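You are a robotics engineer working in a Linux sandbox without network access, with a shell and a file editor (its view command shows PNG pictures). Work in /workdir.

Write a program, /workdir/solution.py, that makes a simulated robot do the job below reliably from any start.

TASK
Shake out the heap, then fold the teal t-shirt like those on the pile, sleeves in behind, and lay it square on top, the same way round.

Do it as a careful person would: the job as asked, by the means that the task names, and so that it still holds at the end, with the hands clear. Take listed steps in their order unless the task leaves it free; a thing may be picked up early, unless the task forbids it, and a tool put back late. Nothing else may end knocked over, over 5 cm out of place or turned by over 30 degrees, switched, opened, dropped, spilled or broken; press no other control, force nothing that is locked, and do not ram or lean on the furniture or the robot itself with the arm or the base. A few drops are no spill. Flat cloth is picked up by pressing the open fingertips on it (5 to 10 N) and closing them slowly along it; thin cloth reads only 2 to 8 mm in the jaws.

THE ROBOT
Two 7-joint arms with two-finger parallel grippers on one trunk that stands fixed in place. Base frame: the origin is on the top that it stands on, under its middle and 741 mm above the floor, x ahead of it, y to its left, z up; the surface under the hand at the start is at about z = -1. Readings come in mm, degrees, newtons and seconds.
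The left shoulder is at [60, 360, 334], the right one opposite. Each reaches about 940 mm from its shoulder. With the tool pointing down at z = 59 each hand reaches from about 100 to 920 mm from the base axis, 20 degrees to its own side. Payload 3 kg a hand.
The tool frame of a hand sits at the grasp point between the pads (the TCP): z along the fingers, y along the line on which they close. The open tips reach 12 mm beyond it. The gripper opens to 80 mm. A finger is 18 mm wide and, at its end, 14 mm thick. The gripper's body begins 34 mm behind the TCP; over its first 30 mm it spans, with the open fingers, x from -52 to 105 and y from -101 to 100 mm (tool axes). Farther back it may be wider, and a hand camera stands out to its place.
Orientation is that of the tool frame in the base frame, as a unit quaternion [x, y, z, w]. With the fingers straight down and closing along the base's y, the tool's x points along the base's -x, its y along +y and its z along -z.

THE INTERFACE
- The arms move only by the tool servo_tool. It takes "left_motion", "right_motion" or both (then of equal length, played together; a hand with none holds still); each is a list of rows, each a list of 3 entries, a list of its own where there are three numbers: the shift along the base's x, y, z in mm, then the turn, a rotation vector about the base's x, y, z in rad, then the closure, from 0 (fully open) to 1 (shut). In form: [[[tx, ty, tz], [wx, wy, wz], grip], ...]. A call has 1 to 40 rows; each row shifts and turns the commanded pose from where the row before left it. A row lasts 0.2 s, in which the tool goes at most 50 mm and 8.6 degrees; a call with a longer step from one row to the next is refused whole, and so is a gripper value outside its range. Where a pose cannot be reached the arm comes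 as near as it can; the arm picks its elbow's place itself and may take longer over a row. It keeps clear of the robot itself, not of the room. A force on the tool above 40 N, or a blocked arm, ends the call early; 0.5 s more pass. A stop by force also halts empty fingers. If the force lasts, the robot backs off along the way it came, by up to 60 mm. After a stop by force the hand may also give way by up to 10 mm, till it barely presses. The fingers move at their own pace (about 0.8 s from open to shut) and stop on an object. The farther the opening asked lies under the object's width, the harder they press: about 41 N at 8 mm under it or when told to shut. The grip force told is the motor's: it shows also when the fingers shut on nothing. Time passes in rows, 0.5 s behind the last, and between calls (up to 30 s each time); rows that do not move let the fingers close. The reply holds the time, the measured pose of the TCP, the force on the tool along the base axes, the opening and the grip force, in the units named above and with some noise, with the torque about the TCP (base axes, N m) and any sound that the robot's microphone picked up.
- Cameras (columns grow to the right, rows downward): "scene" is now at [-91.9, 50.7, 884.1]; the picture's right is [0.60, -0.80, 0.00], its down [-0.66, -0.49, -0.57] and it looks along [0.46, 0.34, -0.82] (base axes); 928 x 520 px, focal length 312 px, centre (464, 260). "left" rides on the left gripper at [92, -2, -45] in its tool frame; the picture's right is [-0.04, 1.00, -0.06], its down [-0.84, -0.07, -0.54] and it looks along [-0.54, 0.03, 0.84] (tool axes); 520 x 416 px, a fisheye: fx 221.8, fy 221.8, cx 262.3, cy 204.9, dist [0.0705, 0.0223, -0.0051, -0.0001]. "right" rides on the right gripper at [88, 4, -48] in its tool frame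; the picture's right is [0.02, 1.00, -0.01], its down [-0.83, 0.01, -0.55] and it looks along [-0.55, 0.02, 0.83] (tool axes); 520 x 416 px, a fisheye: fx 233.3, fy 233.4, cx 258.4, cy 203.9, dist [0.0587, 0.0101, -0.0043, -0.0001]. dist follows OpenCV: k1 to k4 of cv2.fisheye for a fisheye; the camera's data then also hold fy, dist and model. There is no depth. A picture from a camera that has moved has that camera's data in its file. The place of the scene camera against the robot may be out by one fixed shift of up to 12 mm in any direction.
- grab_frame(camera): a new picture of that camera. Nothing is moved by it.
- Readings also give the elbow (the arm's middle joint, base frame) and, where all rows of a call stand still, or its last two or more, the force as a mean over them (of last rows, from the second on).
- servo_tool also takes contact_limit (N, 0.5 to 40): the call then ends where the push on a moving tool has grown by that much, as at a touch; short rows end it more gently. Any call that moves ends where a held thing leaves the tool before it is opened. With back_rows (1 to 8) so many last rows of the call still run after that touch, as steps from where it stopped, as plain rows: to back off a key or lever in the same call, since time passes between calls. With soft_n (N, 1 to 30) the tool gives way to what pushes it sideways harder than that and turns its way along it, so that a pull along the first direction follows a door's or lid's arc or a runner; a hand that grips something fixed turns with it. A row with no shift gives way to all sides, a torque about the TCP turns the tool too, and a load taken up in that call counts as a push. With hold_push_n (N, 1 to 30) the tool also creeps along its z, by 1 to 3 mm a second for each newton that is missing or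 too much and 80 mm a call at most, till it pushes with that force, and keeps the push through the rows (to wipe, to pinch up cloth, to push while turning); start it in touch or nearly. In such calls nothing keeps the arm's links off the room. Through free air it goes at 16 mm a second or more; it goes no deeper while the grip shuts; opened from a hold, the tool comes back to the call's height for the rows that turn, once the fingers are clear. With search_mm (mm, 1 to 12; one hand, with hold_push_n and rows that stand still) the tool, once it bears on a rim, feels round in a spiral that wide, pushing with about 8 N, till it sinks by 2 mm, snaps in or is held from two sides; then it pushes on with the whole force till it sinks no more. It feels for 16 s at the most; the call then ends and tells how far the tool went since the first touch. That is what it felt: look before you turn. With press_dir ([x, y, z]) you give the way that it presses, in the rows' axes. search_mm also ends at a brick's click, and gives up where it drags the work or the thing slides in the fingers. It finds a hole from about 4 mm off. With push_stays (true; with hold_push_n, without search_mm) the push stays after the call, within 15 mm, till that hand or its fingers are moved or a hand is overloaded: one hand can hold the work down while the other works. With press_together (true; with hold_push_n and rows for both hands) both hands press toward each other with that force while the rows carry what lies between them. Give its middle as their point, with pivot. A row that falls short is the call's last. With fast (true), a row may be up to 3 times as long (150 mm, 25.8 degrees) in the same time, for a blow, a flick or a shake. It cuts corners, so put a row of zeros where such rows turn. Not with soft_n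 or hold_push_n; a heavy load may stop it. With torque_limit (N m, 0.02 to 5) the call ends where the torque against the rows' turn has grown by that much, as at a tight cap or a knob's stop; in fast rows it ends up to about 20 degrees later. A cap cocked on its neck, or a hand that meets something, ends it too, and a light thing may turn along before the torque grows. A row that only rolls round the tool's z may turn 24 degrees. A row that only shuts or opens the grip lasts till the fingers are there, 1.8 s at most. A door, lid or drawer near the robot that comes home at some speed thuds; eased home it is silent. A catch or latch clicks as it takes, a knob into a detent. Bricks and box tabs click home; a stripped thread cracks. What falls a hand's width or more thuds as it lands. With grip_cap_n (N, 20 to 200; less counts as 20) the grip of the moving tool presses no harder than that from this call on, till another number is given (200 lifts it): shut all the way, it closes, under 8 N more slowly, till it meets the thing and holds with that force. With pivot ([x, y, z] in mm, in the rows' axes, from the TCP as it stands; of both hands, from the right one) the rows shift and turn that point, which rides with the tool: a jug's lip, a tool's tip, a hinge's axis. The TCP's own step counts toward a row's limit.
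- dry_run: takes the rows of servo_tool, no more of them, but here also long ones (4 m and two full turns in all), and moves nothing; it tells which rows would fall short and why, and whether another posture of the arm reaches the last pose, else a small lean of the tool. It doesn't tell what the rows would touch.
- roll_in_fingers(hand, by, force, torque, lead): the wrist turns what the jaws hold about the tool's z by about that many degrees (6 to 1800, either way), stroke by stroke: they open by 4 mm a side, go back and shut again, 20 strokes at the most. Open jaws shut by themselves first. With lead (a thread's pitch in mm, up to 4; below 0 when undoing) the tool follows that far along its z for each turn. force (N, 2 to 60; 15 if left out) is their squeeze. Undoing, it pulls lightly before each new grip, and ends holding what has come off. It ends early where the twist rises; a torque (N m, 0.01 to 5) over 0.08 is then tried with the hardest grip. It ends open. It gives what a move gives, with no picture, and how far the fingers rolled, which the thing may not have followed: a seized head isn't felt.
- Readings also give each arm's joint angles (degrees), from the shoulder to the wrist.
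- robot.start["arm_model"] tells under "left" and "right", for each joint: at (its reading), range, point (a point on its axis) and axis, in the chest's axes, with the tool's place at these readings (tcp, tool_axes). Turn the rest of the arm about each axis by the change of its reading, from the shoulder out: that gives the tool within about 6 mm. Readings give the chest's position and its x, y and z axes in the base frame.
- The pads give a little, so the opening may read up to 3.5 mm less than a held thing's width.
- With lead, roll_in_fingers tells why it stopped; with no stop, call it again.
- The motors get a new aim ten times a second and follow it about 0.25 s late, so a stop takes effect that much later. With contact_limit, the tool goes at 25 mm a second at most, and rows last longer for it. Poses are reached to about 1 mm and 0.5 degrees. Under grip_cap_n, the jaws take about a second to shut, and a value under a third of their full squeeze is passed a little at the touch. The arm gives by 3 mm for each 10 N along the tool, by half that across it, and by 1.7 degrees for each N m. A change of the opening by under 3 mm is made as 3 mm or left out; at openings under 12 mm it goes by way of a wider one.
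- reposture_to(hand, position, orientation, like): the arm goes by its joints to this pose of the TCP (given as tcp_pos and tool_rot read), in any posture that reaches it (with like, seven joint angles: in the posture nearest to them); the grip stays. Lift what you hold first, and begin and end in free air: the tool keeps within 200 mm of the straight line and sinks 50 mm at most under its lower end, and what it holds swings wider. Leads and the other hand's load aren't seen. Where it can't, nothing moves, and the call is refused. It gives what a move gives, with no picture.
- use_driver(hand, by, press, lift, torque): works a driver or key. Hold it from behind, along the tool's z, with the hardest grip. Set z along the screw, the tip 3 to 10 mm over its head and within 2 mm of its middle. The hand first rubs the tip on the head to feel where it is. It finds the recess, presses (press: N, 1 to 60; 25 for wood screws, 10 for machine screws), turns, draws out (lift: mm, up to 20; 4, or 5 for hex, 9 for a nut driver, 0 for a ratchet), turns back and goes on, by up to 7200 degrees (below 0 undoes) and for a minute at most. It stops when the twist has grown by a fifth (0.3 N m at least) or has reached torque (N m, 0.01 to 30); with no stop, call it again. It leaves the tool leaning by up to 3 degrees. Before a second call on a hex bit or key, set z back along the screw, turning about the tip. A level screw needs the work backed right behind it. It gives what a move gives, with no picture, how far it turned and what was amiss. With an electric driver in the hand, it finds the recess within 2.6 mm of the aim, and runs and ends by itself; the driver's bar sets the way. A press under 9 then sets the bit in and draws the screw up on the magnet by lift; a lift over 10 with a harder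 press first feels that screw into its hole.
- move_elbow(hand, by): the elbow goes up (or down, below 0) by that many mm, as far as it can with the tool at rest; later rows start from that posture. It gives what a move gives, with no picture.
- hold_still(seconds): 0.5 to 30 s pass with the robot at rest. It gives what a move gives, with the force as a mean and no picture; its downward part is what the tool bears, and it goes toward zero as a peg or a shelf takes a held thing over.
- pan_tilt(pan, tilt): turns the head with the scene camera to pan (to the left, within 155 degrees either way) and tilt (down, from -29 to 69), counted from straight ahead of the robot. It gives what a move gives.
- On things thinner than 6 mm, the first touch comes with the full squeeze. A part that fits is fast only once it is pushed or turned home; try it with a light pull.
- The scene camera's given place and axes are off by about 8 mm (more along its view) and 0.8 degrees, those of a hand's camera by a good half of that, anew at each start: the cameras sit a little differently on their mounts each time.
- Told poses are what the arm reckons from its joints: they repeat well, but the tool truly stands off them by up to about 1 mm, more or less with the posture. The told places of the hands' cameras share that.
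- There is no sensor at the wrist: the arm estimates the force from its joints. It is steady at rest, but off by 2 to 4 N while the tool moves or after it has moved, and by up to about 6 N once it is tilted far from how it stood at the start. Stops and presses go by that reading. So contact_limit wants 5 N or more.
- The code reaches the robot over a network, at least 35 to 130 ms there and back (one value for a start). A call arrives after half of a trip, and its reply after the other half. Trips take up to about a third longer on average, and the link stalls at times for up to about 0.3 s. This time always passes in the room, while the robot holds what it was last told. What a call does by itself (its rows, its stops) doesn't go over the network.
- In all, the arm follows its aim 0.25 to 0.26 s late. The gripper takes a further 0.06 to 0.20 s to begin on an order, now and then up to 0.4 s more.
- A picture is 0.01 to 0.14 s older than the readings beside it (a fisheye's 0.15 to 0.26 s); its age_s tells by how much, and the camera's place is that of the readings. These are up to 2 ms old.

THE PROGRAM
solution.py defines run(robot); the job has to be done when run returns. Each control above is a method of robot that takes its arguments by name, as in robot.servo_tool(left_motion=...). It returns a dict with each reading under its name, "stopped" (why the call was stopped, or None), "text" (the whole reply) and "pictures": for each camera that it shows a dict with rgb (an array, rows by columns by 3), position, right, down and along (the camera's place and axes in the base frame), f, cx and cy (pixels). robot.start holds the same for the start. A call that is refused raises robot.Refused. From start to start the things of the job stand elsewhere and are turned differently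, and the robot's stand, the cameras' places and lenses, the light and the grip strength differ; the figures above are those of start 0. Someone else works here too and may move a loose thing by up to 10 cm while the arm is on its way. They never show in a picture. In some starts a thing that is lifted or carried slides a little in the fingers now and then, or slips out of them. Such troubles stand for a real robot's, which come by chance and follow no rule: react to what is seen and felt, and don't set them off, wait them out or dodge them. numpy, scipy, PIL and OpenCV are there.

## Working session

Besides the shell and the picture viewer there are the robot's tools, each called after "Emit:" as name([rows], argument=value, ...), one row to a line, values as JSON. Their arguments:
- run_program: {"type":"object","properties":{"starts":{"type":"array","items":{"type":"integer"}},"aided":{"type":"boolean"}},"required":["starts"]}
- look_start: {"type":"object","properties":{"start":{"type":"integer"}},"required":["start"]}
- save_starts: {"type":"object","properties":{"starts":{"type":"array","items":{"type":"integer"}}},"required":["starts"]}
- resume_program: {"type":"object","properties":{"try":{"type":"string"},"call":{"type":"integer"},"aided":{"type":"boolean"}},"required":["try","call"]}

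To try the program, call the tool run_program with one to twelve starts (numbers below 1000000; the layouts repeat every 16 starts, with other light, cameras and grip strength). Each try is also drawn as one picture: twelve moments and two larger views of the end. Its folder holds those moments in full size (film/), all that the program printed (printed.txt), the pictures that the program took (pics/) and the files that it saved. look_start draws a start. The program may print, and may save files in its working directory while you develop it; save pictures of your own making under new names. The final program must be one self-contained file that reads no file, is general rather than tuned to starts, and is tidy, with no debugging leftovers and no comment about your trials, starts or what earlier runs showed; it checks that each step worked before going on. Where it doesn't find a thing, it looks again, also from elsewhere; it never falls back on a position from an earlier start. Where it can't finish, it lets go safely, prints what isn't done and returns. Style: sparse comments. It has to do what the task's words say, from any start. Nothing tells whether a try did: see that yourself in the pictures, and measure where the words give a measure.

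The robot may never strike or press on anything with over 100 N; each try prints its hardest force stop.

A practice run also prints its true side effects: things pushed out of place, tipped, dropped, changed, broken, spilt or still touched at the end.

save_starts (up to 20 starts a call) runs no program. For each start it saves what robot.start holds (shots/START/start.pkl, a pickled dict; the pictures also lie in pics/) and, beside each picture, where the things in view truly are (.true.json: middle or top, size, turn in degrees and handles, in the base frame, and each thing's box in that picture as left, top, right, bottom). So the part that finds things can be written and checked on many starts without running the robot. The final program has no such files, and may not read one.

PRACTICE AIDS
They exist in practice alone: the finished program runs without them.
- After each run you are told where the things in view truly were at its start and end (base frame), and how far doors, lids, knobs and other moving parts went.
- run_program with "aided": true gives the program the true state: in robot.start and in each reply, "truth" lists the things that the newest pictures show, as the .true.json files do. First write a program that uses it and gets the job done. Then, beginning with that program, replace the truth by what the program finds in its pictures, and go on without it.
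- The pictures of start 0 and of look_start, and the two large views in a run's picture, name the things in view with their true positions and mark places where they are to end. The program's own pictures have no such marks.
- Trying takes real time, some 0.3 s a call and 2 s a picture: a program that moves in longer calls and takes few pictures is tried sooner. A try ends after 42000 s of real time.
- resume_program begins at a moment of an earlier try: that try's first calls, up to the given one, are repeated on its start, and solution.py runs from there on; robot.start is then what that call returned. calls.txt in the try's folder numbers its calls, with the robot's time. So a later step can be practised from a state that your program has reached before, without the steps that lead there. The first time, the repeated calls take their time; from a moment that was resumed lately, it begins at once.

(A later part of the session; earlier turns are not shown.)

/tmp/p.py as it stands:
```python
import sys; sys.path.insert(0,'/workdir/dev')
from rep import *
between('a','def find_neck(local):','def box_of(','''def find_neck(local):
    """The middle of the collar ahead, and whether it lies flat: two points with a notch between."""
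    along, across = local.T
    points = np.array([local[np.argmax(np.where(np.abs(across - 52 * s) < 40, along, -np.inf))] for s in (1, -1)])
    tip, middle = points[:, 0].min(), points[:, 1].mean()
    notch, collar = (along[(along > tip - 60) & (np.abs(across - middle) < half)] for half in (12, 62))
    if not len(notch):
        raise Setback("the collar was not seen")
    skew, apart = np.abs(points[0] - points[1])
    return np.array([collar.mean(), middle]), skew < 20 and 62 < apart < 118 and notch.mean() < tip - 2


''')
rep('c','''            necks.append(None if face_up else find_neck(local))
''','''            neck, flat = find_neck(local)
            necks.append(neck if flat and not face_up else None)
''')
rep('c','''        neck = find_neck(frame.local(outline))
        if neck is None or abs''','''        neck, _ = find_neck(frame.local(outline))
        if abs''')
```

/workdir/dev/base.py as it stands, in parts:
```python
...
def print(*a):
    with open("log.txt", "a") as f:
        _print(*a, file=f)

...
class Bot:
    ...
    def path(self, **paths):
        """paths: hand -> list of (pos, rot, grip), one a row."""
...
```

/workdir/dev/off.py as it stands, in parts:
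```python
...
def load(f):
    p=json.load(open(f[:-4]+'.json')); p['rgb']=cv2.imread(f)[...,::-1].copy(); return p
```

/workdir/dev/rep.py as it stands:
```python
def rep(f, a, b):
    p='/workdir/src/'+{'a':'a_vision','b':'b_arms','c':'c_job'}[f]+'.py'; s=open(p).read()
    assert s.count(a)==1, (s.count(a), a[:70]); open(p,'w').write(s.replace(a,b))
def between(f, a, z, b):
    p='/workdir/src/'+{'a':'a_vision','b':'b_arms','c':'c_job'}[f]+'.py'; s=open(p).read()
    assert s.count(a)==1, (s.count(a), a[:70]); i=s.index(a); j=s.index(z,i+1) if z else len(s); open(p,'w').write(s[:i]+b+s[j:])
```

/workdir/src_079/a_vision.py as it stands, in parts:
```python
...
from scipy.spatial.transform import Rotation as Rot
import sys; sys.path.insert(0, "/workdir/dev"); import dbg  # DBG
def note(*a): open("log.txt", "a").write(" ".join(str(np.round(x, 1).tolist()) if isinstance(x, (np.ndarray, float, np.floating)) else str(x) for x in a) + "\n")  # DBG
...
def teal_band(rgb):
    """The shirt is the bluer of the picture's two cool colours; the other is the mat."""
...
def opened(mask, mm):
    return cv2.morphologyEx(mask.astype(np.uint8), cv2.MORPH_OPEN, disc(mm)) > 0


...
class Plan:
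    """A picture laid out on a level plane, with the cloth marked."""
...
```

Emit:
run_program(starts=[136,137,138,139,140,141,142,143,144,145,146,151])

```text
start 136: the program ran to its end; ended at 293 s after 139 calls; force stops 0; side effects: none; picture: runs/080_start136/film.png
truly, at the start (base frame, mm): teal t-shirt middle [411.0, 272.0, 23.0], its own corners (two of the hem, then the upper outer ends) [[337.0, 302.0, -7.0], [406.0, 279.0, -7.0], [413.0, 162.0, -7.0], [393.0, 365.0, -7.0]], the middle of its top edge [477.0, 216.0, -3.0], 21% lying open; hour marker middle [258.0, 497.0, 7.0], turned 81.0 degrees; centre cap middle [364.0, 552.0, 10.0], turned 81.0 degrees; hour hand middle [312.0, 545.0, 9.0], turned 171.0 degrees; quarter marker middle [264.0, 537.0, 7.0], turned 81.0 degrees; hour marker middle [217.0, 504.0, 7.0], turned 81.0 degrees; hour marker middle [271.0, 576.0, 7.0], turned 81.0 degrees; quarter marker middle [223.0, 543.0, 7.0], turned 81.0 degrees; clock parts board middle [349.0, 584.0, 0.0], turned -99.0 degrees; dial nut middle [373.0, 611.0, 9.0], turned 81.0 degrees; hour marker middle [229.0, 583.0, 7.0], turned 81.0 degrees; hour marker middle [277.0, 616.0, 7.0], turned 81.0 degrees; clock movement middle [448.0, 615.0, 23.0], turned -99.0 degrees; hour marker middle [235.0, 623.0, 7.0], turned 81.0 degrees; quarter marker middle [283.0, 656.0, 7.0], turned 81.0 degrees; minute hand middle [330.0, 657.0, 9.0], turned 171.0 degrees
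truly, at the end (base frame, mm): teal t-shirt middle [45.0, 622.0, 33.0], its own corners (two of the hem, then the upper outer ends) [[135.0, 669.0, 28.0], [106.0, 571.0, 34.0], [87.0, 669.0, 22.0], [44.0, 604.0, 36.0]], the middle of its top edge [158.0, 624.0, 31.0], 28% lying open; folded teal t-shirt middle [57.0, 630.0, 14.0]; folded teal t-shirt middle [63.0, 636.0, -1.0]; quarter marker middle [241.0, 662.0, 7.0], turned 81.0 degrees; hour marker middle [235.0, 623.0, 7.0], turned 81.0 degrees; hour marker middle [248.0, 702.0, 7.0], turned 81.0 degrees; hour marker middle [229.0, 583.0, 7.0], turned 81.0 degrees; yellow towel middle [285.0, -401.0, 16.0], its own corners [[194.0, -349.0, 13.0], [239.0, -458.0, -8.0], [385.0, -401.0, -8.0], [235.0, -327.0, -8.0]], 19% lying open; quarter marker middle [223.0, 543.0, 7.0], turned 81.0 degrees; quarter marker middle [283.0, 656.0, 7.0], turned 81.0 degrees; hour marker middle [277.0, 616.0, 7.0], turned 81.0 degrees; hour marker middle [289.0, 695.0, 7.0], turned 81.0 degrees; hour marker middle [271.0, 576.0, 7.0], turned 81.0 degrees; hour marker middle [217.0, 504.0, 7.0], turned 81.0 degrees; quarter marker middle [264.0, 537.0, 7.0], turned 81.0 degrees; hour marker middle [258.0, 497.0, 7.0], turned 81.0 degrees
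The shirt lies folded on the pile.

start 137: the program ran to its end; ended at 285 s after 133 calls; force stops 0; side effects: none; picture: runs/080_start137/film.png
truly, at the start (base frame, mm): teal t-shirt middle [447.0, 231.0, 32.0], its own corners (two of the hem, then the upper outer ends) [[370.0, 250.0, 1.0], [442.0, 237.0, 1.0], [465.0, 123.0, 1.0], [417.0, 321.0, 1.0]], the middle of its top edge [520.0, 185.0, 5.0], 20% lying open; centre cap middle [383.0, 494.0, 19.0], turned 82.0 degrees; hour hand middle [332.0, 487.0, 17.0], turned 172.0 degrees; hour marker middle [290.0, 518.0, 16.0], turned 82.0 degrees; quarter marker middle [284.0, 478.0, 16.0], turned 82.0 degrees; hour marker middle [295.0, 557.0, 16.0], turned 82.0 degrees; dial nut middle [392.0, 553.0, 17.0], turned 82.0 degrees; hour marker middle [278.0, 439.0, 16.0], turned 82.0 degrees; hour marker middle [248.0, 524.0, 16.0], turned 82.0 degrees; clock parts board middle [368.0, 526.0, 9.0], turned -98.0 degrees; quarter marker middle [301.0, 597.0, 16.0], turned 82.0 degrees; quarter marker middle [242.0, 484.0, 16.0], turned 82.0 degrees; hour marker middle [254.0, 563.0, 16.0], turned 82.0 degrees; minute hand middle [348.0, 599.0, 17.0], turned 172.0 degrees; hour marker middle [236.0, 445.0, 16.0], turned 82.0 degrees; quarter marker middle [260.0, 603.0, 16.0], turned 82.0 degrees
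truly, at the end (base frame, mm): teal t-shirt middle [55.0, 572.0, 41.0], its own corners (two of the hem, then the upper outer ends) [[150.0, 587.0, 38.0], [132.0, 516.0, 35.0], [90.0, 620.0, 30.0], [67.0, 534.0, 40.0]], the middle of its top edge [160.0, 543.0, 40.0], 27% lying open; folded teal t-shirt middle [74.0, 569.0, 24.0]; quarter marker middle [260.0, 603.0, 16.0], turned 82.0 degrees; hour marker middle [254.0, 563.0, 16.0], turned 82.0 degrees; hour marker middle [266.0, 643.0, 16.0], turned 82.0 degrees; hour marker middle [248.0, 524.0, 16.0], turned 82.0 degrees; yellow towel middle [313.0, -460.0, 24.0], its own corners [[221.0, -408.0, 22.0], [268.0, -517.0, 1.0], [413.0, -459.0, 1.0], [262.0, -386.0, 1.0]], 19% lying open; quarter marker middle [242.0, 484.0, 16.0], turned 82.0 degrees; quarter marker middle [301.0, 597.0, 16.0], turned 82.0 degrees; hour marker middle [295.0, 557.0, 16.0], turned 82.0 degrees; hour marker middle [307.0, 636.0, 16.0], turned 82.0 degrees; hour marker middle [290.0, 518.0, 16.0], turned 82.0 degrees; hour marker middle [236.0, 445.0, 16.0], turned 82.0 degrees; quarter marker middle [284.0, 478.0, 16.0], turned 82.0 degrees; minute hand middle [348.0, 599.0, 17.0], turned 172.0 degrees; hour marker middle [278.0, 439.0, 16.0], turned 82.0 degrees
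The shirt lies folded on the pile.

start 138: the program ran to its end; ended at 1450 s after 655 calls; force stops 4, the hardest at 81 N; side effects: none; picture: runs/080_start138/film.png
truly, at the start (base frame, mm): teal t-shirt middle [332.0, 378.0, 22.0], its own corners (two of the hem, then the upper outer ends) [[256.0, 353.0, -9.0], [324.0, 380.0, -9.0], [405.0, 295.0, -9.0], [259.0, 438.0, -9.0]], the middle of its top edge [418.0, 377.0, -5.0], 21% lying open; centre cap middle [214.0, 629.0, 9.0], turned 98.0 degrees; clock movement middle [275.0, 713.0, 22.0], turned -82.0 degrees; dial nut middle [205.0, 688.0, 7.0], turned 98.0 degrees; hour hand middle [167.0, 607.0, 7.0], turned -172.0 degrees; clock parts board middle [190.0, 655.0, -1.0], turned -82.0 degrees; hour marker middle [130.0, 545.0, 6.0], turned 98.0 degrees; quarter marker middle [124.0, 585.0, 6.0], turned 98.0 degrees; rubber washer middle [197.0, 747.0, 6.0], turned 98.0 degrees; hour marker middle [118.0, 624.0, 6.0], turned 98.0 degrees; hour marker middle [112.0, 664.0, 6.0], turned 98.0 degrees; minute hand middle [150.0, 719.0, 7.0], turned -172.0 degrees; clock leaflet middle [411.0, 929.0, 123.0], turned -82.0 degrees
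truly, at the end (base frame, mm): teal t-shirt middle [364.0, 15.0, 3.0], its own corners (two of the hem, then the upper outer ends) [[280.0, 64.0, 7.0], [274.0, -75.0, 14.0], [363.0, -174.0, -4.0], [334.0, -52.0, 11.0]], the middle of its top edge [259.0, 18.0, -8.0], 33% lying open; yellow towel middle [424.0, -304.0, 15.0], its own corners [[322.0, -279.0, 14.0], [397.0, -372.0, -9.0], [520.0, -274.0, -9.0], [354.0, -246.0, -9.0]], 19% lying open
Setback in folding the second side: the second side did not fold over
Setback in shaking out and halving the shirt: the shirt has moved
Setback in shaking out and halving the shirt: an arm fell short of its pose
Setback in folding the second side: the second side did not fold over
Setback in shaking out and halving the shirt: stopped in row 10 (left hand): the force on the tool passed its limit at 52 N (the readings are from after the stop); the commanded pose is now the measured one
Setback in laying it on the pile: stopped in row 11 (left hand): the force on the tool passed its limit at 81 N (the readings are from after the stop); the commanded pose is now the measured one
Setback in laying it on the pile: the folded shirt is not in the fingers
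Setback in shaking out and halving the shirt: the cloth slipped out of the fingers
Setback in folding the second side: stopped in row 13 (left hand): the force on the tool passed its limit at 55 N (the readings are from after the stop); the commanded pose is now the measured one
Setback in folding the second side: stopped in row 4 (left hand): the force on the tool passed its limit at 50 N (the readings are from after the stop); the commanded pose is now the measured one
Not done: folding the second side, laying it on the pile, squaring it, smoothing it

start 139: the program ran to its end; ended at 295 s after 140 calls; force stops 0; side effects: none; picture: runs/080_start139/film.png
truly, at the start (base frame, mm): teal t-shirt middle [338.0, 477.0, 23.0], its own corners (two of the hem, then the upper outer ends) [[262.0, 454.0, -7.0], [330.0, 479.0, -7.0], [409.0, 393.0, -8.0], [267.0, 539.0, -8.0]], the middle of its top edge [424.0, 475.0, -4.0], 20% lying open; centre cap middle [184.0, 664.0, 10.0], turned 103.0 degrees; yellow towel middle [474.0, -248.0, 15.0], its own corners [[369.0, -233.0, 13.0], [453.0, -318.0, -8.0], [566.0, -209.0, -8.0], [399.0, -198.0, -8.0]], 19% lying open
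truly, at the end (base frame, mm): teal t-shirt middle [-140.0, 657.0, 32.0], its own corners (two of the hem, then the upper outer ends) [[-65.0, 743.0, 37.0], [-49.0, 681.0, 29.0], [-134.0, 728.0, 25.0], [-136.0, 616.0, 28.0]], the middle of its top edge [-31.0, 681.0, 36.0], 25% lying open; folded teal t-shirt middle [-119.0, 640.0, 14.0]; folded teal t-shirt middle [-115.0, 648.0, -1.0]; quarter marker middle [29.0, 720.0, 7.0], turned 103.0 degrees; hour marker middle [20.0, 758.0, 7.0], turned 104.0 degrees; hour marker middle [38.0, 681.0, 7.0], turned 103.0 degrees; hour marker middle [48.0, 642.0, 7.0], turned 103.0 degrees; quarter marker middle [57.0, 603.0, 7.0], turned 103.0 degrees; quarter marker middle [70.0, 729.0, 7.0], turned 103.0 degrees; hour marker middle [60.0, 768.0, 7.0], turned 106.0 degrees; hour marker middle [79.0, 690.0, 7.0], turned 103.0 degrees; hour marker middle [89.0, 651.0, 7.0], turned 103.0 degrees; hour marker middle [66.0, 564.0, 7.0], turned 103.0 degrees; quarter marker middle [98.0, 613.0, 7.0], turned 103.0 degrees; minute hand middle [112.0, 748.0, 8.0], turned -166.0 degrees; hour marker middle [107.0, 574.0, 7.0], turned 103.0 degrees
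The shirt lies folded on the pile.

start 140: the program ran to its end; ended at 300 s after 138 calls; force stops 0; side effects: none; picture: runs/080_start140/film.png
truly, at the start (base frame, mm): teal t-shirt middle [369.0, 353.0, 30.0], its own corners (two of the hem, then the upper outer ends) [[294.0, 326.0, 0.0], [361.0, 355.0, 0.0], [443.0, 272.0, -1.0], [295.0, 411.0, -1.0]], the middle of its top edge [455.0, 354.0, 3.0], 20% lying open; centre cap middle [293.0, 626.0, 17.0], turned 94.0 degrees; hour marker middle [202.0, 550.0, 14.0], turned 94.0 degrees; hour hand middle [244.0, 609.0, 15.0], turned -176.0 degrees; quarter marker middle [199.0, 590.0, 14.0], turned 94.0 degrees; hour marker middle [160.0, 547.0, 14.0], turned 94.0 degrees
truly, at the end (base frame, mm): teal t-shirt middle [-28.0, 657.0, 43.0], its own corners (two of the hem, then the upper outer ends) [[54.0, 716.0, 34.0], [51.0, 609.0, 49.0], [3.0, 720.0, 32.0], [-16.0, 624.0, 40.0]], the middle of its top edge [81.0, 673.0, 40.0], 26% lying open; folded teal t-shirt middle [-14.0, 653.0, 24.0]; hour marker middle [146.0, 746.0, 14.0], turned 94.0 degrees; quarter marker middle [149.0, 706.0, 14.0], turned 94.0 degrees; hour marker middle [152.0, 667.0, 14.0], turned 94.0 degrees; hour marker middle [155.0, 627.0, 14.0], turned 94.0 degrees; hour marker middle [188.0, 749.0, 14.0], turned 94.0 degrees; quarter marker middle [191.0, 709.0, 14.0], turned 94.0 degrees; quarter marker middle [158.0, 587.0, 14.0], turned 94.0 degrees; hour marker middle [194.0, 669.0, 14.0], turned 94.0 degrees; yellow towel middle [430.0, -320.0, 23.0], its own corners [[329.0, -289.0, 20.0], [398.0, -386.0, -1.0], [527.0, -297.0, -1.0], [364.0, -259.0, -1.0]], 19% lying open; hour marker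 middle [197.0, 630.0, 14.0], turned 94.0 degrees; hour marker middle [160.0, 547.0, 14.0], turned 94.0 degrees; quarter marker middle [199.0, 590.0, 14.0], turned 94.0 degrees; minute hand middle [236.0, 721.0, 15.0], turned -176.0 degrees; hour marker middle [202.0, 550.0, 14.0], turned 94.0 degrees
The shirt lies folded on the pile.

start 141: the program ran to its end; ended at 337 s after 169 calls; force stops 0; side effects: none; picture: runs/080_start141/film.png
truly, at the start (base frame, mm): teal t-shirt middle [387.0, 326.0, 28.0], its own corners (two of the hem, then the upper outer ends) [[309.0, 343.0, -2.0], [381.0, 332.0, -2.0], [407.0, 218.0, -3.0], [355.0, 415.0, -3.0]], the middle of its top edge [461.0, 282.0, 1.0], 21% lying open; centre cap middle [366.0, 610.0, 15.0], turned 83.0 degrees; hour marker middle [262.0, 551.0, 12.0], turned 83.0 degrees; hour hand middle [314.0, 601.0, 13.0], turned 173.0 degrees; quarter marker middle [267.0, 591.0, 12.0], turned 83.0 degrees; hour marker middle [221.0, 556.0, 12.0], turned 83.0 degrees; dial nut middle [373.0, 669.0, 14.0], turned 83.0 degrees; hour marker middle [272.0, 631.0, 12.0], turned 83.0 degrees; clock parts board middle [349.0, 642.0, 5.0], turned -97.0 degrees; clock movement middle [447.0, 676.0, 28.0], turned -97.0 degrees; quarter marker middle [225.0, 596.0, 12.0], turned 83.0 degrees; hour marker middle [276.0, 670.0, 12.0], turned 83.0 degrees; hour marker middle [230.0, 636.0, 12.0], turned 83.0 degrees; rubber washer middle [380.0, 729.0, 12.0], turned 83.0 degrees; hour marker middle [234.0, 675.0, 12.0], turned 83.0 degrees; minute hand middle [327.0, 714.0, 13.0], turned 173.0 degrees
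truly, at the end (base frame, mm): teal t-shirt middle [331.0, 32.0, 19.0], its own corners (two of the hem, then the upper outer ends) [[265.0, 61.0, 7.0], [262.0, -67.0, 16.0], [283.0, -36.0, -3.0], [335.0, -24.0, 24.0]], the middle of its top edge [253.0, 22.0, 18.0], 20% lying open; hour marker middle [262.0, 551.0, 12.0], turned 83.0 degrees; centre cap middle [366.0, 610.0, 15.0], turned 83.0 degrees; hour marker middle [221.0, 556.0, 12.0], turned 83.0 degrees; quarter marker middle [267.0, 591.0, 12.0], turned 83.0 degrees; hour hand middle [314.0, 601.0, 13.0], turned 173.0 degrees; quarter marker middle [225.0, 596.0, 12.0], turned 83.0 degrees; hour marker middle [272.0, 631.0, 12.0], turned 83.0 degrees; clock parts board middle [349.0, 642.0, 5.0], turned -97.0 degrees; hour marker middle [230.0, 636.0, 12.0], turned 83.0 degrees; dial nut middle [373.0, 669.0, 14.0], turned 83.0 degrees; yellow towel middle [325.0, -348.0, 16.0], its own corners [[228.0, -307.0, 5.0], [282.0, -404.0, -3.0], [425.0, -341.0, -3.0], [272.0, -273.0, -3.0]], 19% lying open; hour marker middle [276.0, 670.0, 12.0], turned 83.0 degrees; clock movement middle [447.0, 676.0, 28.0], turned -97.0 degrees; hour marker middle [234.0, 675.0, 12.0], turned 83.0 degrees; quarter marker middle [281.0, 710.0, 12.0], turned 83.0 degrees
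Setback in folding the second side: the second side did not fold over
Setback in shaking out and halving the shirt: an arm fell short of its pose
Setback in shaking out and halving the shirt: an arm fell short of its pose
Setback in shaking out and halving the shirt: an arm fell short of its pose
Setback in shaking out and halving the shirt: an arm fell short of its pose
Setback in shaking out and halving the shirt: an arm fell short of its pose
Setback in shaking out and halving the shirt: an arm fell short of its pose
Setback in shaking out and halving the shirt: an arm fell short of its pose
Setback in shaking out and halving the shirt: an arm fell short of its pose
Setback in shaking out and halving the shirt: an arm fell short of its pose
Not done: shaking out and halving the shirt, folding the first side, folding the second side, laying it on the pile, squaring it, smoothing it

start 142: the program ran to its end; ended at 289 s after 137 calls; force stops 0; side effects: none; picture: runs/080_start142/film.png
truly, at the start (base frame, mm): teal t-shirt middle [291.0, 431.0, 22.0], its own corners (two of the hem, then the upper outer ends) [[213.0, 418.0, -8.0], [284.0, 434.0, -8.0], [351.0, 339.0, -9.0], [227.0, 501.0, -9.0]], the middle of its top edge [376.0, 418.0, -5.0], 20% lying open; centre cap middle [237.0, 626.0, 9.0], turned 98.0 degrees; clock movement middle [299.0, 711.0, 22.0], turned -82.0 degrees; dial nut middle [229.0, 686.0, 8.0], turned 98.0 degrees; hour hand middle [189.0, 606.0, 7.0], turned -172.0 degrees
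truly, at the end (base frame, mm): teal t-shirt middle [-71.0, 563.0, 31.0], its own corners (two of the hem, then the upper outer ends) [[6.0, 606.0, 25.0], [19.0, 515.0, 28.0], [-53.0, 617.0, 23.0], [-80.0, 564.0, 29.0]], the middle of its top edge [34.0, 565.0, 30.0], 25% lying open; folded teal t-shirt middle [-59.0, 564.0, 12.0]; folded teal t-shirt middle [-54.0, 572.0, -3.0]; hour marker middle [93.0, 658.0, 6.0], turned 98.0 degrees; hour marker middle [99.0, 618.0, 6.0], turned 98.0 degrees; quarter marker middle [88.0, 697.0, 6.0], turned 98.0 degrees; quarter marker middle [104.0, 578.0, 6.0], turned 98.0 degrees; hour marker middle [83.0, 737.0, 6.0], turned 98.0 degrees; hour marker middle [109.0, 539.0, 6.0], turned 98.0 degrees; hour marker middle [135.0, 663.0, 6.0], turned 98.0 degrees; hour marker middle [140.0, 624.0, 6.0], turned 98.0 degrees; quarter marker middle [130.0, 703.0, 6.0], turned 98.0 degrees; quarter marker middle [146.0, 584.0, 6.0], turned 98.0 degrees; hour marker middle [124.0, 742.0, 6.0], turned 98.0 degrees; hour marker middle [151.0, 544.0, 6.0], turned 98.0 degrees; yellow towel middle [434.0, -311.0, 11.0], its own corners [[330.0, -290.0, 7.0], [406.0, -377.0, -9.0], [529.0, -281.0, -9.0], [364.0, -252.0, -9.0]], 20% lying open
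The shirt lies folded on the pile.

start 143: the program ran to its end; ended at 293 s after 137 calls; force stops 0; side effects: none; picture: runs/080_start143/film.png
truly, at the start (base frame, mm): teal t-shirt middle [418.0, 235.0, 30.0], its own corners (two of the hem, then the upper outer ends) [[339.0, 243.0, -1.0], [412.0, 239.0, -1.0], [451.0, 129.0, -1.0], [376.0, 319.0, -1.0]], the middle of its top edge [497.0, 199.0, 3.0], 21% lying open; dial nut middle [371.0, 509.0, 15.0], turned 82.0 degrees; centre cap middle [363.0, 450.0, 17.0], turned 82.0 degrees; hour hand middle [312.0, 442.0, 15.0], turned 172.0 degrees; rubber washer middle [380.0, 569.0, 14.0], turned 82.0 degrees; clock movement middle [446.0, 514.0, 30.0], turned -98.0 degrees; minute hand middle [327.0, 554.0, 15.0], turned 172.0 degrees; clock parts board middle [347.0, 482.0, 7.0], turned -98.0 degrees; hour marker middle [275.0, 512.0, 14.0], turned 82.0 degrees; hour marker middle [269.0, 473.0, 14.0], turned 82.0 degrees; quarter marker middle [280.0, 552.0, 14.0], turned 82.0 degrees; quarter marker middle [264.0, 433.0, 14.0], turned 82.0 degrees; hour marker middle [286.0, 592.0, 14.0], turned 82.0 degrees; hour marker middle [233.0, 518.0, 14.0], turned 82.0 degrees; hour marker middle [228.0, 478.0, 14.0], turned 82.0 degrees; quarter marker middle [239.0, 558.0, 14.0], turned 82.0 degrees
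truly, at the end (base frame, mm): teal t-shirt middle [49.0, 579.0, 39.0], its own corners (two of the hem, then the upper outer ends) [[151.0, 606.0, 39.0], [100.0, 513.0, 41.0], [76.0, 656.0, 31.0], [39.0, 571.0, 31.0]], the middle of its top edge [152.0, 545.0, 41.0], 24% lying open; folded teal t-shirt middle [61.0, 569.0, 21.0]; hour marker middle [244.0, 597.0, 14.0], turned 82.0 degrees; quarter marker middle [239.0, 558.0, 14.0], turned 82.0 degrees; hour marker middle [233.0, 518.0, 14.0], turned 82.0 degrees; yellow towel middle [280.0, -487.0, 22.0], its own corners [[189.0, -433.0, 20.0], [234.0, -543.0, -1.0], [380.0, -487.0, -1.0], [230.0, -412.0, -1.0]], 19% lying open; hour marker middle [228.0, 478.0, 14.0], turned 82.0 degrees; hour marker middle [286.0, 592.0, 14.0], turned 82.0 degrees; quarter marker middle [280.0, 552.0, 14.0], turned 82.0 degrees; hour marker middle [275.0, 512.0, 14.0], turned 82.0 degrees; quarter marker middle [222.0, 439.0, 14.0], turned 82.0 degrees; hour marker middle [269.0, 473.0, 14.0], turned 82.0 degrees; minute hand middle [327.0, 554.0, 15.0], turned 172.0 degrees; hour marker middle [217.0, 399.0, 14.0], turned 82.0 degrees; quarter marker middle [264.0, 433.0, 14.0], turned 82.0 degrees; hour marker middle [258.0, 393.0, 14.0], turned 82.0 degrees
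The shirt lies folded on the pile.

start 144: the program ran to its end; ended at 296 s after 137 calls; force stops 0; side effects: none; picture: runs/080_start144/film.png
truly, at the start (base frame, mm): teal t-shirt middle [365.0, 460.0, 31.0], its own corners (two of the hem, then the upper outer ends) [[289.0, 437.0, 0.0], [357.0, 462.0, 0.0], [436.0, 376.0, 0.0], [294.0, 522.0, 0.0]], the middle of its top edge [451.0, 458.0, 4.0], 21% lying open; centre cap middle [239.0, 645.0, 18.0], turned 101.0 degrees; hour marker middle [158.0, 558.0, 15.0], turned 101.0 degrees; hour hand middle [192.0, 622.0, 16.0], turned -169.0 degrees; quarter marker middle [150.0, 598.0, 15.0], turned 101.0 degrees; hour marker middle [117.0, 550.0, 15.0], turned 101.0 degrees; hour marker middle [143.0, 637.0, 15.0], turned 101.0 degrees; quarter marker middle [109.0, 590.0, 15.0], turned 101.0 degrees; dial nut middle [227.0, 704.0, 16.0], turned 101.0 degrees; clock parts board middle [214.0, 671.0, 8.0], turned -79.0 degrees; clock movement middle [296.0, 733.0, 31.0], turned -79.0 degrees; hour marker middle [101.0, 629.0, 15.0], turned 101.0 degrees; hour marker middle [135.0, 676.0, 15.0], turned 101.0 degrees; hour marker middle [94.0, 668.0, 15.0], turned 101.0 degrees; rubber washer middle [216.0, 763.0, 15.0], turned 101.0 degrees; quarter marker middle [128.0, 715.0, 15.0], turned 101.0 degrees
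truly, at the end (base frame, mm): teal t-shirt middle [-85.0, 621.0, 40.0], its own corners (two of the hem, then the upper outer ends) [[-25.0, 718.0, 44.0], [19.0, 615.0, 37.0], [-74.0, 682.0, 28.0], [-68.0, 592.0, 35.0]], the middle of its top edge [14.0, 663.0, 40.0], 27% lying open; folded teal t-shirt middle [-76.0, 628.0, 22.0]; folded teal t-shirt middle [-73.0, 637.0, 7.0]; quarter marker middle [86.0, 708.0, 15.0], turned 101.0 degrees; hour marker middle [79.0, 747.0, 15.0], turned 101.0 degrees; hour marker middle [94.0, 668.0, 15.0], turned 101.0 degrees; hour marker middle [101.0, 629.0, 15.0], turned 101.0 degrees; quarter marker middle [109.0, 590.0, 15.0], turned 101.0 degrees; quarter marker middle [128.0, 715.0, 15.0], turned 101.0 degrees; hour marker middle [120.0, 755.0, 15.0], turned 101.0 degrees; hour marker middle [135.0, 676.0, 15.0], turned 101.0 degrees; hour marker middle [143.0, 637.0, 15.0], turned 101.0 degrees; hour marker middle [117.0, 550.0, 15.0], turned 101.0 degrees; quarter marker middle [150.0, 598.0, 15.0], turned 101.0 degrees; minute hand middle [171.0, 733.0, 16.0], turned -169.0 degrees; yellow towel middle [488.0, -278.0, 23.0], its own corners [[384.0, -259.0, 21.0], [464.0, -347.0, 0.0], [582.0, -244.0, 0.0], [415.0, -225.0, 0.0]], 19% lying open
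The shirt lies folded on the pile.

start 145: the program ran to its end; ended at 308 s after 142 calls; force stops 0; side effects: none; picture: runs/080_start145/film.png
truly, at the start (base frame, mm): teal t-shirt middle [388.0, 414.0, 27.0], its own corners (two of the hem, then the upper outer ends) [[314.0, 386.0, -4.0], [380.0, 416.0, -4.0], [465.0, 336.0, -4.0], [312.0, 471.0, -4.0]], the middle of its top edge [474.0, 419.0, 0.0], 21% lying open; centre cap middle [272.0, 620.0, 14.0], turned 96.0 degrees; hour hand middle [224.0, 600.0, 12.0], turned -174.0 degrees; clock movement middle [336.0, 703.0, 26.0], turned -84.0 degrees; hour marker middle [184.0, 540.0, 10.0], turned 96.0 degrees; dial nut middle [265.0, 680.0, 12.0], turned 96.0 degrees; quarter marker middle [180.0, 580.0, 10.0], turned 96.0 degrees; clock parts board middle [249.0, 648.0, 3.0], turned -84.0 degrees; hour marker middle [143.0, 535.0, 10.0], turned 96.0 degrees; hour marker middle [176.0, 619.0, 10.0], turned 96.0 degrees
truly, at the end (base frame, mm): teal t-shirt middle [-36.0, 564.0, 34.0], its own corners (two of the hem, then the upper outer ends) [[42.0, 637.0, 32.0], [22.0, 534.0, 39.0], [-17.0, 617.0, 28.0], [-18.0, 539.0, 32.0]], the middle of its top edge [74.0, 583.0, 33.0], 28% lying open; hour marker middle [129.0, 655.0, 10.0], turned 96.0 degrees; hour marker middle [134.0, 615.0, 10.0], turned 96.0 degrees; quarter marker middle [125.0, 694.0, 10.0], turned 96.0 degrees; quarter marker middle [138.0, 575.0, 10.0], turned 96.0 degrees; hour marker middle [121.0, 734.0, 10.0], turned 96.0 degrees; hour marker middle [143.0, 535.0, 10.0], turned 96.0 degrees; hour marker middle [171.0, 659.0, 10.0], turned 96.0 degrees; hour marker middle [176.0, 619.0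, 10.0], turned 96.0 degrees; quarter marker middle [167.0, 699.0, 10.0], turned 96.0 degrees; quarter marker middle [180.0, 580.0, 10.0], turned 96.0 degrees; hour marker middle [162.0, 739.0, 10.0], turned 96.0 degrees; yellow towel middle [448.0, -320.0, 19.0], its own corners [[346.0, -293.0, 17.0], [418.0, -387.0, -4.0], [544.0, -293.0, -4.0], [379.0, -261.0, -4.0]], 19% lying open; hour marker middle [184.0, 540.0, 10.0], turned 96.0 degrees; hour hand middle [224.0, 600.0, 12.0], turned -174.0 degrees; minute hand middle [211.0, 713.0, 12.0], turned -174.0 degrees
The shirt lies folded on the pile.

start 146: the program ran to its end; ended at 696 s after 322 calls; force stops 0; side effects: none; picture: runs/080_start146/film.png
truly, at the start (base frame, mm): teal t-shirt middle [291.0, 349.0, 30.0], its own corners (two of the hem, then the upper outer ends) [[216.0, 376.0, 0.0], [286.0, 356.0, 0.0], [298.0, 239.0, -1.0], [271.0, 442.0, -1.0]], the middle of its top edge [359.0, 296.0, 3.0], 21% lying open; centre cap middle [288.0, 632.0, 17.0], turned 90.0 degrees; hour marker middle [191.0, 562.0, 14.0], turned 90.0 degrees; hour hand middle [238.0, 618.0, 15.0], turned 180.0 degrees; quarter marker middle [192.0, 602.0, 14.0], turned 90.0 degrees; hour marker middle [149.0, 563.0, 14.0], turned 90.0 degrees; hour marker middle [192.0, 642.0, 14.0], turned 90.0 degrees; dial nut middle [288.0, 692.0, 16.0], turned 90.0 degrees; quarter marker middle [150.0, 603.0, 14.0], turned 90.0 degrees; clock parts board middle [268.0, 662.0, 7.0], turned -90.0 degrees; clock movement middle [361.0, 707.0, 30.0], turned -90.0 degrees; hour marker middle [150.0, 643.0, 14.0], turned 90.0 degrees; hour marker middle [192.0, 682.0, 14.0], turned 90.0 degrees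; hour marker middle [150.0, 683.0, 14.0], turned 90.0 degrees; rubber washer middle [288.0, 752.0, 14.0], turned 90.0 degrees; quarter marker middle [192.0, 722.0, 14.0], turned 90.0 degrees
truly, at the end (base frame, mm): teal t-shirt middle [-36.0, 636.0, 40.0], its own corners (two of the hem, then the upper outer ends) [[35.0, 659.0, 37.0], [33.0, 568.0, 31.0], [1.0, 671.0, 30.0], [-7.0, 597.0, 38.0]], the middle of its top edge [78.0, 618.0, 39.0], 27% lying open; folded teal t-shirt middle [-18.0, 632.0, 22.0]; hour marker middle [150.0, 683.0, 14.0], turned 90.0 degrees; quarter marker middle [150.0, 723.0, 14.0], turned 90.0 degrees; hour marker middle [150.0, 643.0, 14.0], turned 90.0 degrees; hour marker middle [150.0, 763.0, 14.0], turned 90.0 degrees; quarter marker middle [150.0, 603.0, 14.0], turned 90.0 degrees; hour marker middle [149.0, 563.0, 14.0], turned 90.0 degrees; hour marker middle [192.0, 682.0, 14.0], turned 90.0 degrees; yellow towel middle [354.0, -322.0, 23.0], its own corners [[257.0, -281.0, 22.0], [317.0, -385.0, -1.0], [453.0, -306.0, -1.0], [293.0, -255.0, -1.0]], 19% lying open; quarter marker middle [192.0, 722.0, 14.0], turned 90.0 degrees; hour marker middle [192.0, 642.0, 14.0], turned 90.0 degrees; hour marker middle [192.0, 762.0, 14.0], turned 90.0 degrees; quarter marker middle [192.0, 602.0, 14.0], turned 90.0 degrees; hour marker middle [191.0, 562.0, 14.0], turned 90.0 degrees; minute hand middle [238.0, 731.0, 15.0], turned 180.0 degrees
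Setback in folding the second side: the second side did not fold over
Setback in shaking out and halving the shirt: the cloth slipped out of the fingers
The shirt lies folded on the pile.

start 151: the program ran to its end; ended at 313 s after 143 calls; force stops 0; side effects: none; picture: runs/080_start151/film.png
truly, at the start (base frame, mm): teal t-shirt middle [375.0, 449.0, 28.0], its own corners (two of the hem, then the upper outer ends) [[299.0, 426.0, -2.0], [368.0, 451.0, -2.0], [446.0, 365.0, -3.0], [304.0, 511.0, -3.0]], the middle of its top edge [462.0, 447.0, 2.0], 21% lying open; hour marker middle [212.0, 636.0, 12.0], turned 96.0 degrees; hour marker middle [170.0, 632.0, 12.0], turned 96.0 degrees; centre cap middle [300.0, 717.0, 15.0], turned 96.0 degrees; quarter marker middle [208.0, 676.0, 12.0], turned 96.0 degrees; hour hand middle [252.0, 697.0, 13.0], turned -174.0 degrees; quarter marker middle [166.0, 671.0, 12.0], turned 96.0 degrees; hour marker middle [203.0, 716.0, 12.0], turned 96.0 degrees; clock parts board middle [277.0, 744.0, 5.0], turned -84.0 degrees; hour marker middle [162.0, 711.0, 12.0], turned 96.0 degrees; dial nut middle [293.0, 776.0, 14.0], turned 96.0 degrees; yellow towel middle [476.0, -223.0, 21.0], its own corners [[374.0, -197.0, 18.0], [447.0, -290.0, -3.0], [573.0, -196.0, -3.0], [408.0, -165.0, -3.0]], 19% lying open; hour marker middle [199.0, 755.0, 12.0], turned 96.0 degrees; clock movement middle [364.0, 799.0, 28.0], turned -84.0 degrees
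truly, at the end (base frame, mm): teal t-shirt middle [-22.0, 680.0, 39.0], its own corners (two of the hem, then the upper outer ends) [[58.0, 751.0, 37.0], [69.0, 642.0, 40.0], [0.0, 745.0, 25.0], [-18.0, 652.0, 35.0]], the middle of its top edge [89.0, 694.0, 36.0], 26% lying open; folded teal t-shirt middle [-10.0, 684.0, 20.0]; folded teal t-shirt middle [-5.0, 691.0, 4.0]; hour marker middle [157.0, 751.0, 12.0], turned 96.0 degrees; quarter marker middle [153.0, 791.0, 12.0], turned 96.0 degrees; hour marker middle [162.0, 711.0, 12.0], turned 96.0 degrees; hour marker middle [148.0, 830.0, 12.0], turned 96.0 degrees; quarter marker middle [166.0, 671.0, 12.0], turned 96.0 degrees; hour marker middle [199.0, 755.0, 12.0], turned 96.0 degrees; hour marker middle [170.0, 632.0, 12.0], turned 96.0 degrees; quarter marker middle [194.0, 795.0, 12.0], turned 96.0 degrees; hour marker middle [203.0, 716.0, 12.0], turned 96.0 degrees; hour marker middle [190.0, 835.0, 12.0], turned 96.0 degrees; quarter marker middle [208.0, 676.0, 12.0], turned 96.0 degrees; hour marker middle [212.0, 636.0, 12.0], turned 96.0 degrees; minute hand middle [239.0, 809.0, 13.0], turned -174.0 degrees
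The shirt lies folded on the pile.
```

```bash
cd /workdir && cat dev/p.py; cat dev/off.py; ls runs/080_start141/pics | head -80 | tr '\n' ' '; sed -n '85,175p' runs/080_start141/calls.txt | cut -c1-200
```

```text
# p.py RUNDIR cam cols width from to : montage of raw pictures
import sys,glob,os,cv2,numpy as np
d,cam,cols,w=sys.argv[1],sys.argv[2],int(sys.argv[3]),int(sys.argv[4]); a,b=(map(int,sys.argv[5:7]) if len(sys.argv)>5 else (1,9999))
ims=[]
for f in sorted(glob.glob(f'/workdir/runs/{d}/pics/*_{cam}.png')):
    n=int(os.path.basename(f).split('_')[0])
    if a<=n<=b:
        im=cv2.resize(cv2.imread(f),(w,w*4//5),interpolation=cv2.INTER_AREA)[::-1,::-1].copy()
        cv2.putText(im,os.path.basename(f)[:-4],(3,14),0,.45,(255,255,255),1); ims.append(im)
while len(ims)%cols: ims.append(ims[0]*0)
cv2.imwrite('/tmp/a.png',np.vstack([np.hstack(ims[i:i+cols]) for i in range(0,len(ims),cols)]))
import sys,json,glob,cv2,numpy as np
sys.path.insert(0,'/workdir')
from solution import *
def load(f):
    p=json.load(open(f[:-4]+'.json')); p['rgb']=cv2.imread(f)[...,::-1].copy(); return p
000_left.json 000_left.png 000_right.json 000_right.png 000_scene.json 000_scene.png 006_right.json 006_right.png 015_left.json 015_left.png 018_left.json 018_left.png 022_left.json 022_left.png 028_right.json 028_right.png 033_left.json 033_left.png 039_right.json 039_right.png 063_right.json 063_right.png 076_left.json 076_left.png 079_right.json 079_right.png 088_right.json 088_right.png 101_left.json 101_left.png 105_left.json 105_left.png 112_right.json 112_right.png 125_right.json 125_right.png 138_right.json 138_right.png 143_right.json 143_right.png 85 183.5 s reposture_to
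86 187.9 s servo_tool
87 188.8 s reposture_to
88 189.9 s hold_still
89 190.0 s grab_frame
90 193.7 s servo_tool
91 199.2 s servo_tool
92 202.4 s servo_tool
93 205.2 s servo_tool
94 207.0 s servo_tool
95 210.4 s servo_tool
96 215.5 s servo_tool
97 218.6 s servo_tool
98 219.7 s hold_still
99 219.8 s grab_frame
100 222.8 s servo_tool
101 223.7 s servo_tool
102 224.9 s servo_tool
103 227.5 s servo_tool
104 228.5 s servo_tool
105 229.3 s servo_tool
106 236.0 s servo_tool
107 239.1 s reposture_to
108 242.7 s servo_tool
109 243.5 s reposture_to
110 244.7 s hold_still
111 244.8 s grab_frame
112 246.7 s servo_tool
113 248.5 s servo_tool
114 249.7 s hold_still
115 249.8 s grab_frame
116 256.3 s servo_tool
117 258.3 s servo_tool
118 262.5 s servo_tool
119 266.6 s servo_tool
120 275.4 s servo_tool
121 279.4 s servo_tool
122 282.1 s servo_tool
123 284.0 s servo_tool
124 285.6 s servo_tool
125 287.0 s servo_tool
126 288.5 s servo_tool
127 290.5 s servo_tool
128 294.8 s servo_tool
129 296.7 s reposture_to
130 297.5 s servo_tool
131 298.3 s servo_tool
132 299.2 s servo_tool
133 300.2 s servo_tool
134 301.0 s servo_tool
135 302.4 s servo_tool
136 303.2 s servo_tool
137 304.0 s servo_tool
138 305.3 s servo_tool
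139 306.1 s servo_tool
140 307.4 s servo_tool
141 308.3 s servo_tool
142 309.1 s servo_tool
143 310.4 s servo_tool
144 311.2 s servo_tool
145 312.5 s servo_tool
146 313.4 s servo_tool
147 314.2 s servo_tool
148 315.4 s servo_tool
149 316.3 s servo_tool
150 317.6 s servo_tool
151 318.4 s servo_tool
152 319.2 s servo_tool
153 320.5 s servo_tool
154 321.3 s servo_tool
155 322.6 s servo_tool
156 323.5 s servo_tool
157 324.3 s servo_tool
158 325.5 s servo_tool
159 326.4 s servo_tool
160 327.7 s servo_tool
161 328.5 s servo_tool
162 329.4 s servo_tool
163 330.6 s servo_tool
164 331.5 s servo_tool
165 332.8 s servo_tool
166 333.6 s servo_tool
167 334.4 s servo_tool
168 335.7 s servo_tool
169 336.5 s servo_tool
```

View /workdir/runs/080_start141/film.png

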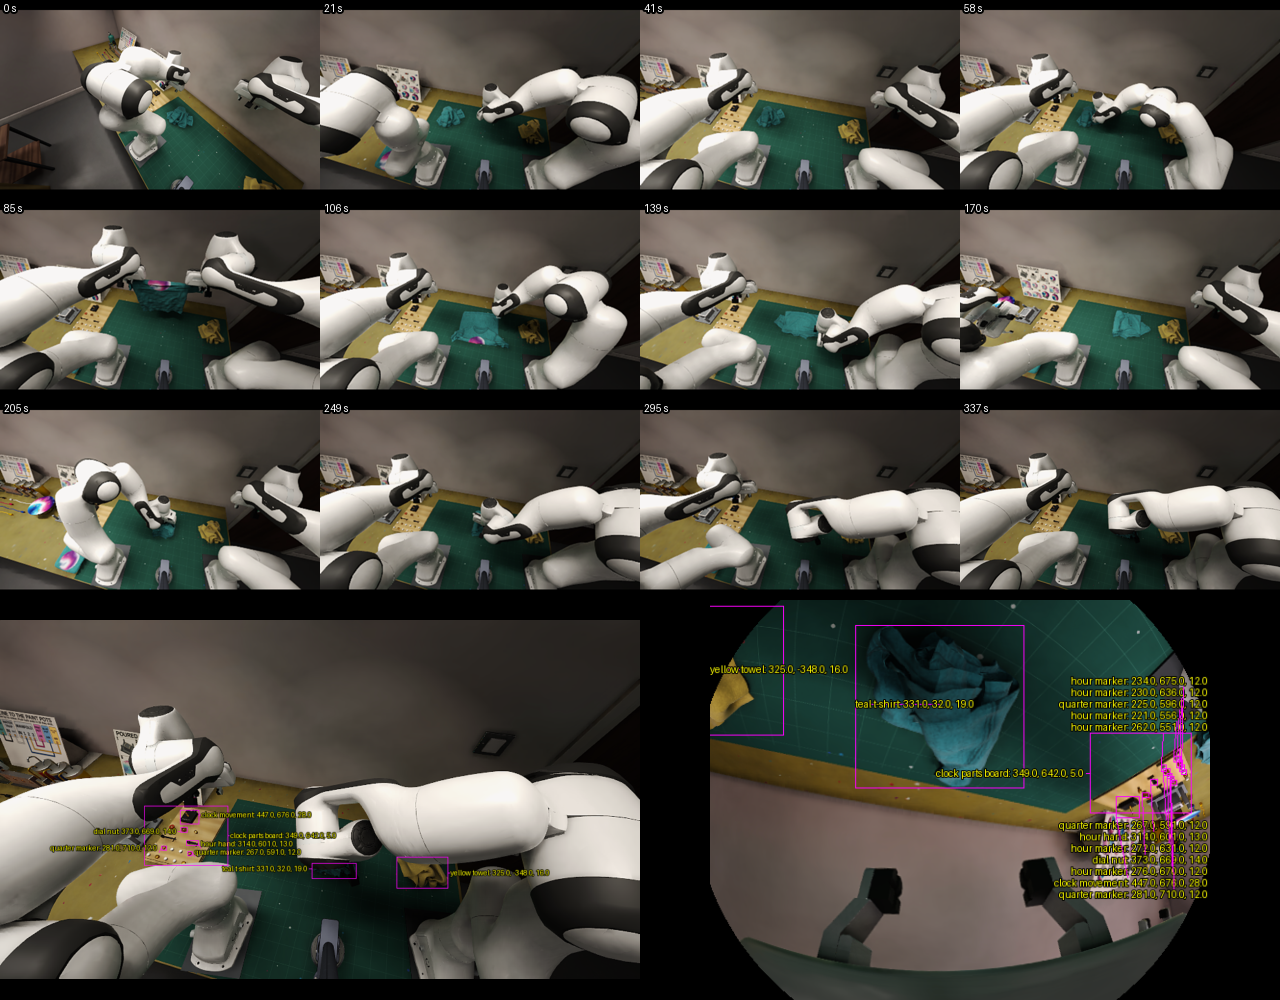

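```bash
cd /workdir && cat > dev/q.py <<'E'
# q.py RUN starts idx-list cols width: plan views of right-hand pictures (ordinal numbers) around the work place
import sys,os,re; sys.path.insert(0,'/workdir/dev')
from off import *
ims=[]; w=int(sys.argv[5])
for s in sys.argv[2].split(','):
    fs=sorted(glob.glob(f'/workdir/runs/{sys.argv[1]}_start{s}/pics/*_right.png'))
    for i in map(int,sys.argv[3].split(',')):
        pl=Plan(load(fs[i]),8,(380,50),270)
        im=cv2.resize(pl.rgb[::-1,::-1,::-1],(w,w),interpolation=cv2.INTER_CUBIC)
        im=np.clip(im*np.clip(170/np.percentile(im[...,1],95),1,2.5),0,255).astype('u1')
        cv2.putText(im,s+' '+os.path.basename(fs[i])[:3],(3,14),0,.45,(255,255,255),1); ims.append(im)
c=int(sys.argv[4])
while len(ims)%c: ims.append(ims[0]*0)
cv2.imwrite('/tmp/a.png',np.vstack([np.hstack(ims[i:i+c]) for i in range(0,len(ims),c)]))
E
for s in 138 141 146; do ls runs/080_start$s/pics/*right.png | head -12 | xargs -n1 basename | tr '\n' ' '; echo; done; python3 dev/q.py 080 138,141,146 4,5,6,7 4 360
```

```text
000_right.png 006_right.png 029_right.png 039_right.png 063_right.png 079_right.png 090_right.png 114_right.png 127_right.png 140_right.png 145_right.png 166_right.png 
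000_right.png 006_right.png 028_right.png 039_right.png 063_right.png 079_right.png 088_right.png 112_right.png 125_right.png 138_right.png 143_right.png 
000_right.png 006_right.png 029_right.png 039_right.png 063_right.png 079_right.png 089_right.png 114_right.png 127_right.png 140_right.png 145_right.png 165_right.png 
```

View /tmp/a.png

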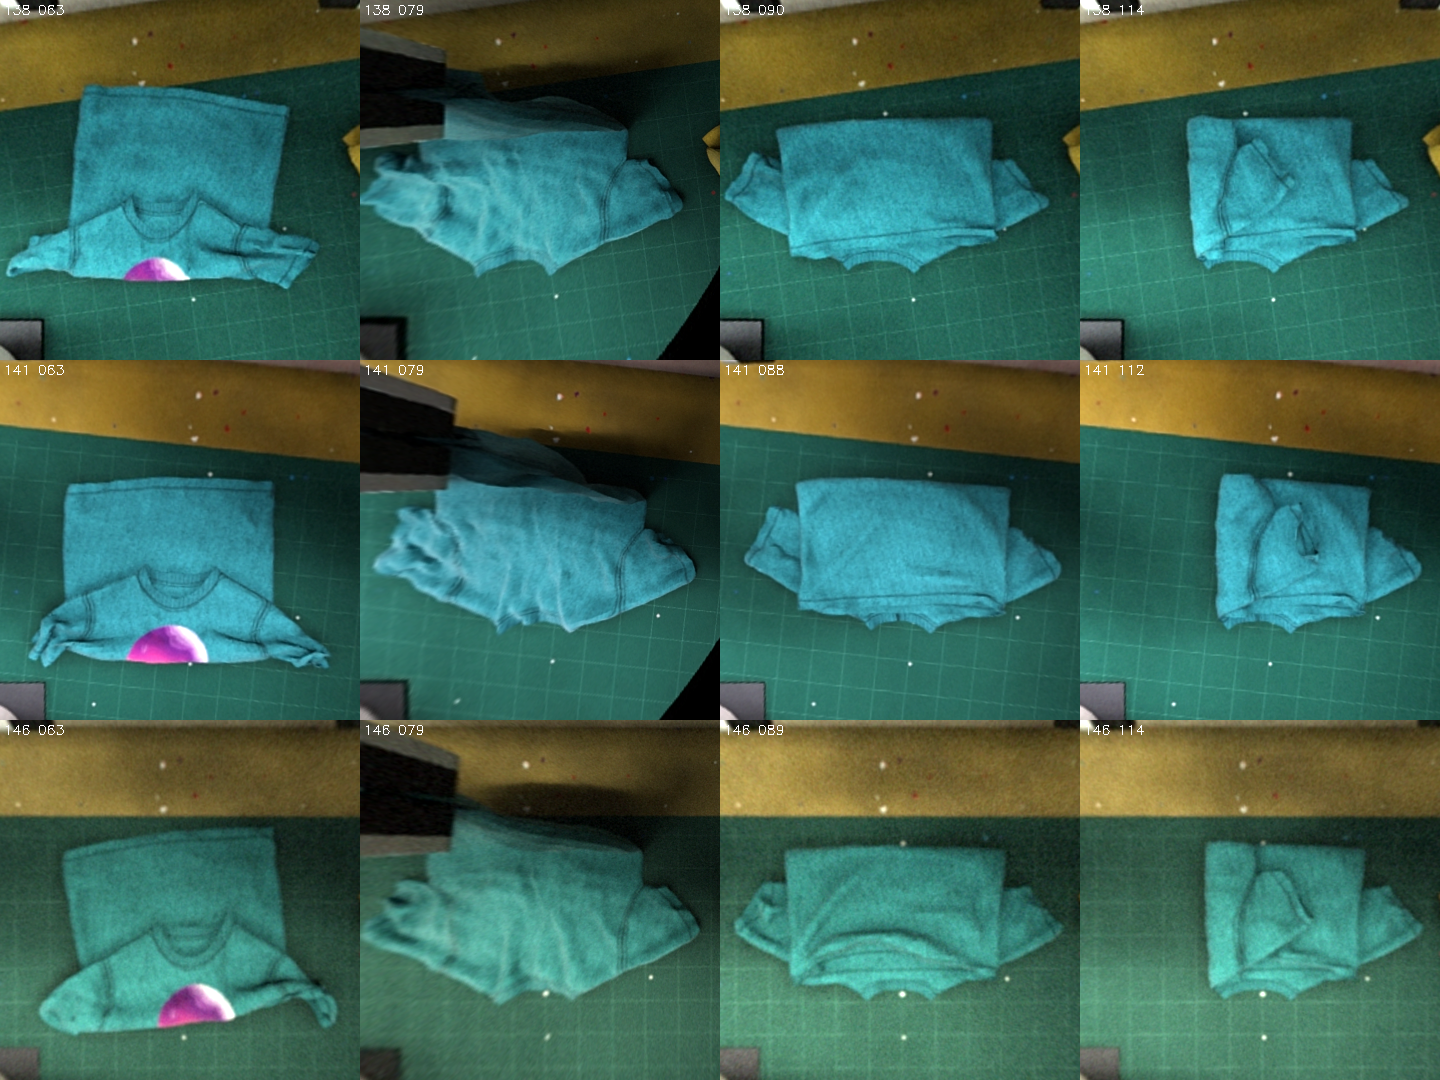

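```bash
cd /workdir && cat > /tmp/t.py <<'E'
import sys,os,re; sys.path.insert(0,'/workdir/dev')
from off import *
ims=[]
for s,n in ((138,127),(141,125),(146,127),(140,0)):
    fs=sorted(glob.glob(f'/workdir/runs/080_start{s}/pics/*_right.png'))
    f=f'/workdir/runs/080_start{s}/pics/{n}_right.png' if n else fs[-1]
    p=load(f); print(s,teal_band(p['rgb']))
    pl=Plan(p,12,(380,50),300)
    im=pl.rgb.copy(); m=opened(pl.teal,10); im[m^ndimage.binary_erosion(m)]=(255,255,0)
    ims.append(np.vstack([im[::-1,::-1,::-1],cv2.resize(p['rgb'][::-1,::-1,::-1],(400,320))]))
cv2.imwrite('/tmp/a.png',np.hstack(ims))
E
python3 /tmp/t.py
```

```text
138 (np.float32(-0.0346345), np.float32(0.40547028), np.float32(0.3273815))
141 (np.float32(-0.0065852106), np.float32(0.432515), np.float32(0.3112387))
146 (np.float32(-0.3049954), np.float32(0.12929231), np.float32(0.2645957))
140 (np.float32(-0.27894372), np.float32(0.42627907), np.float32(0.3405155))
```

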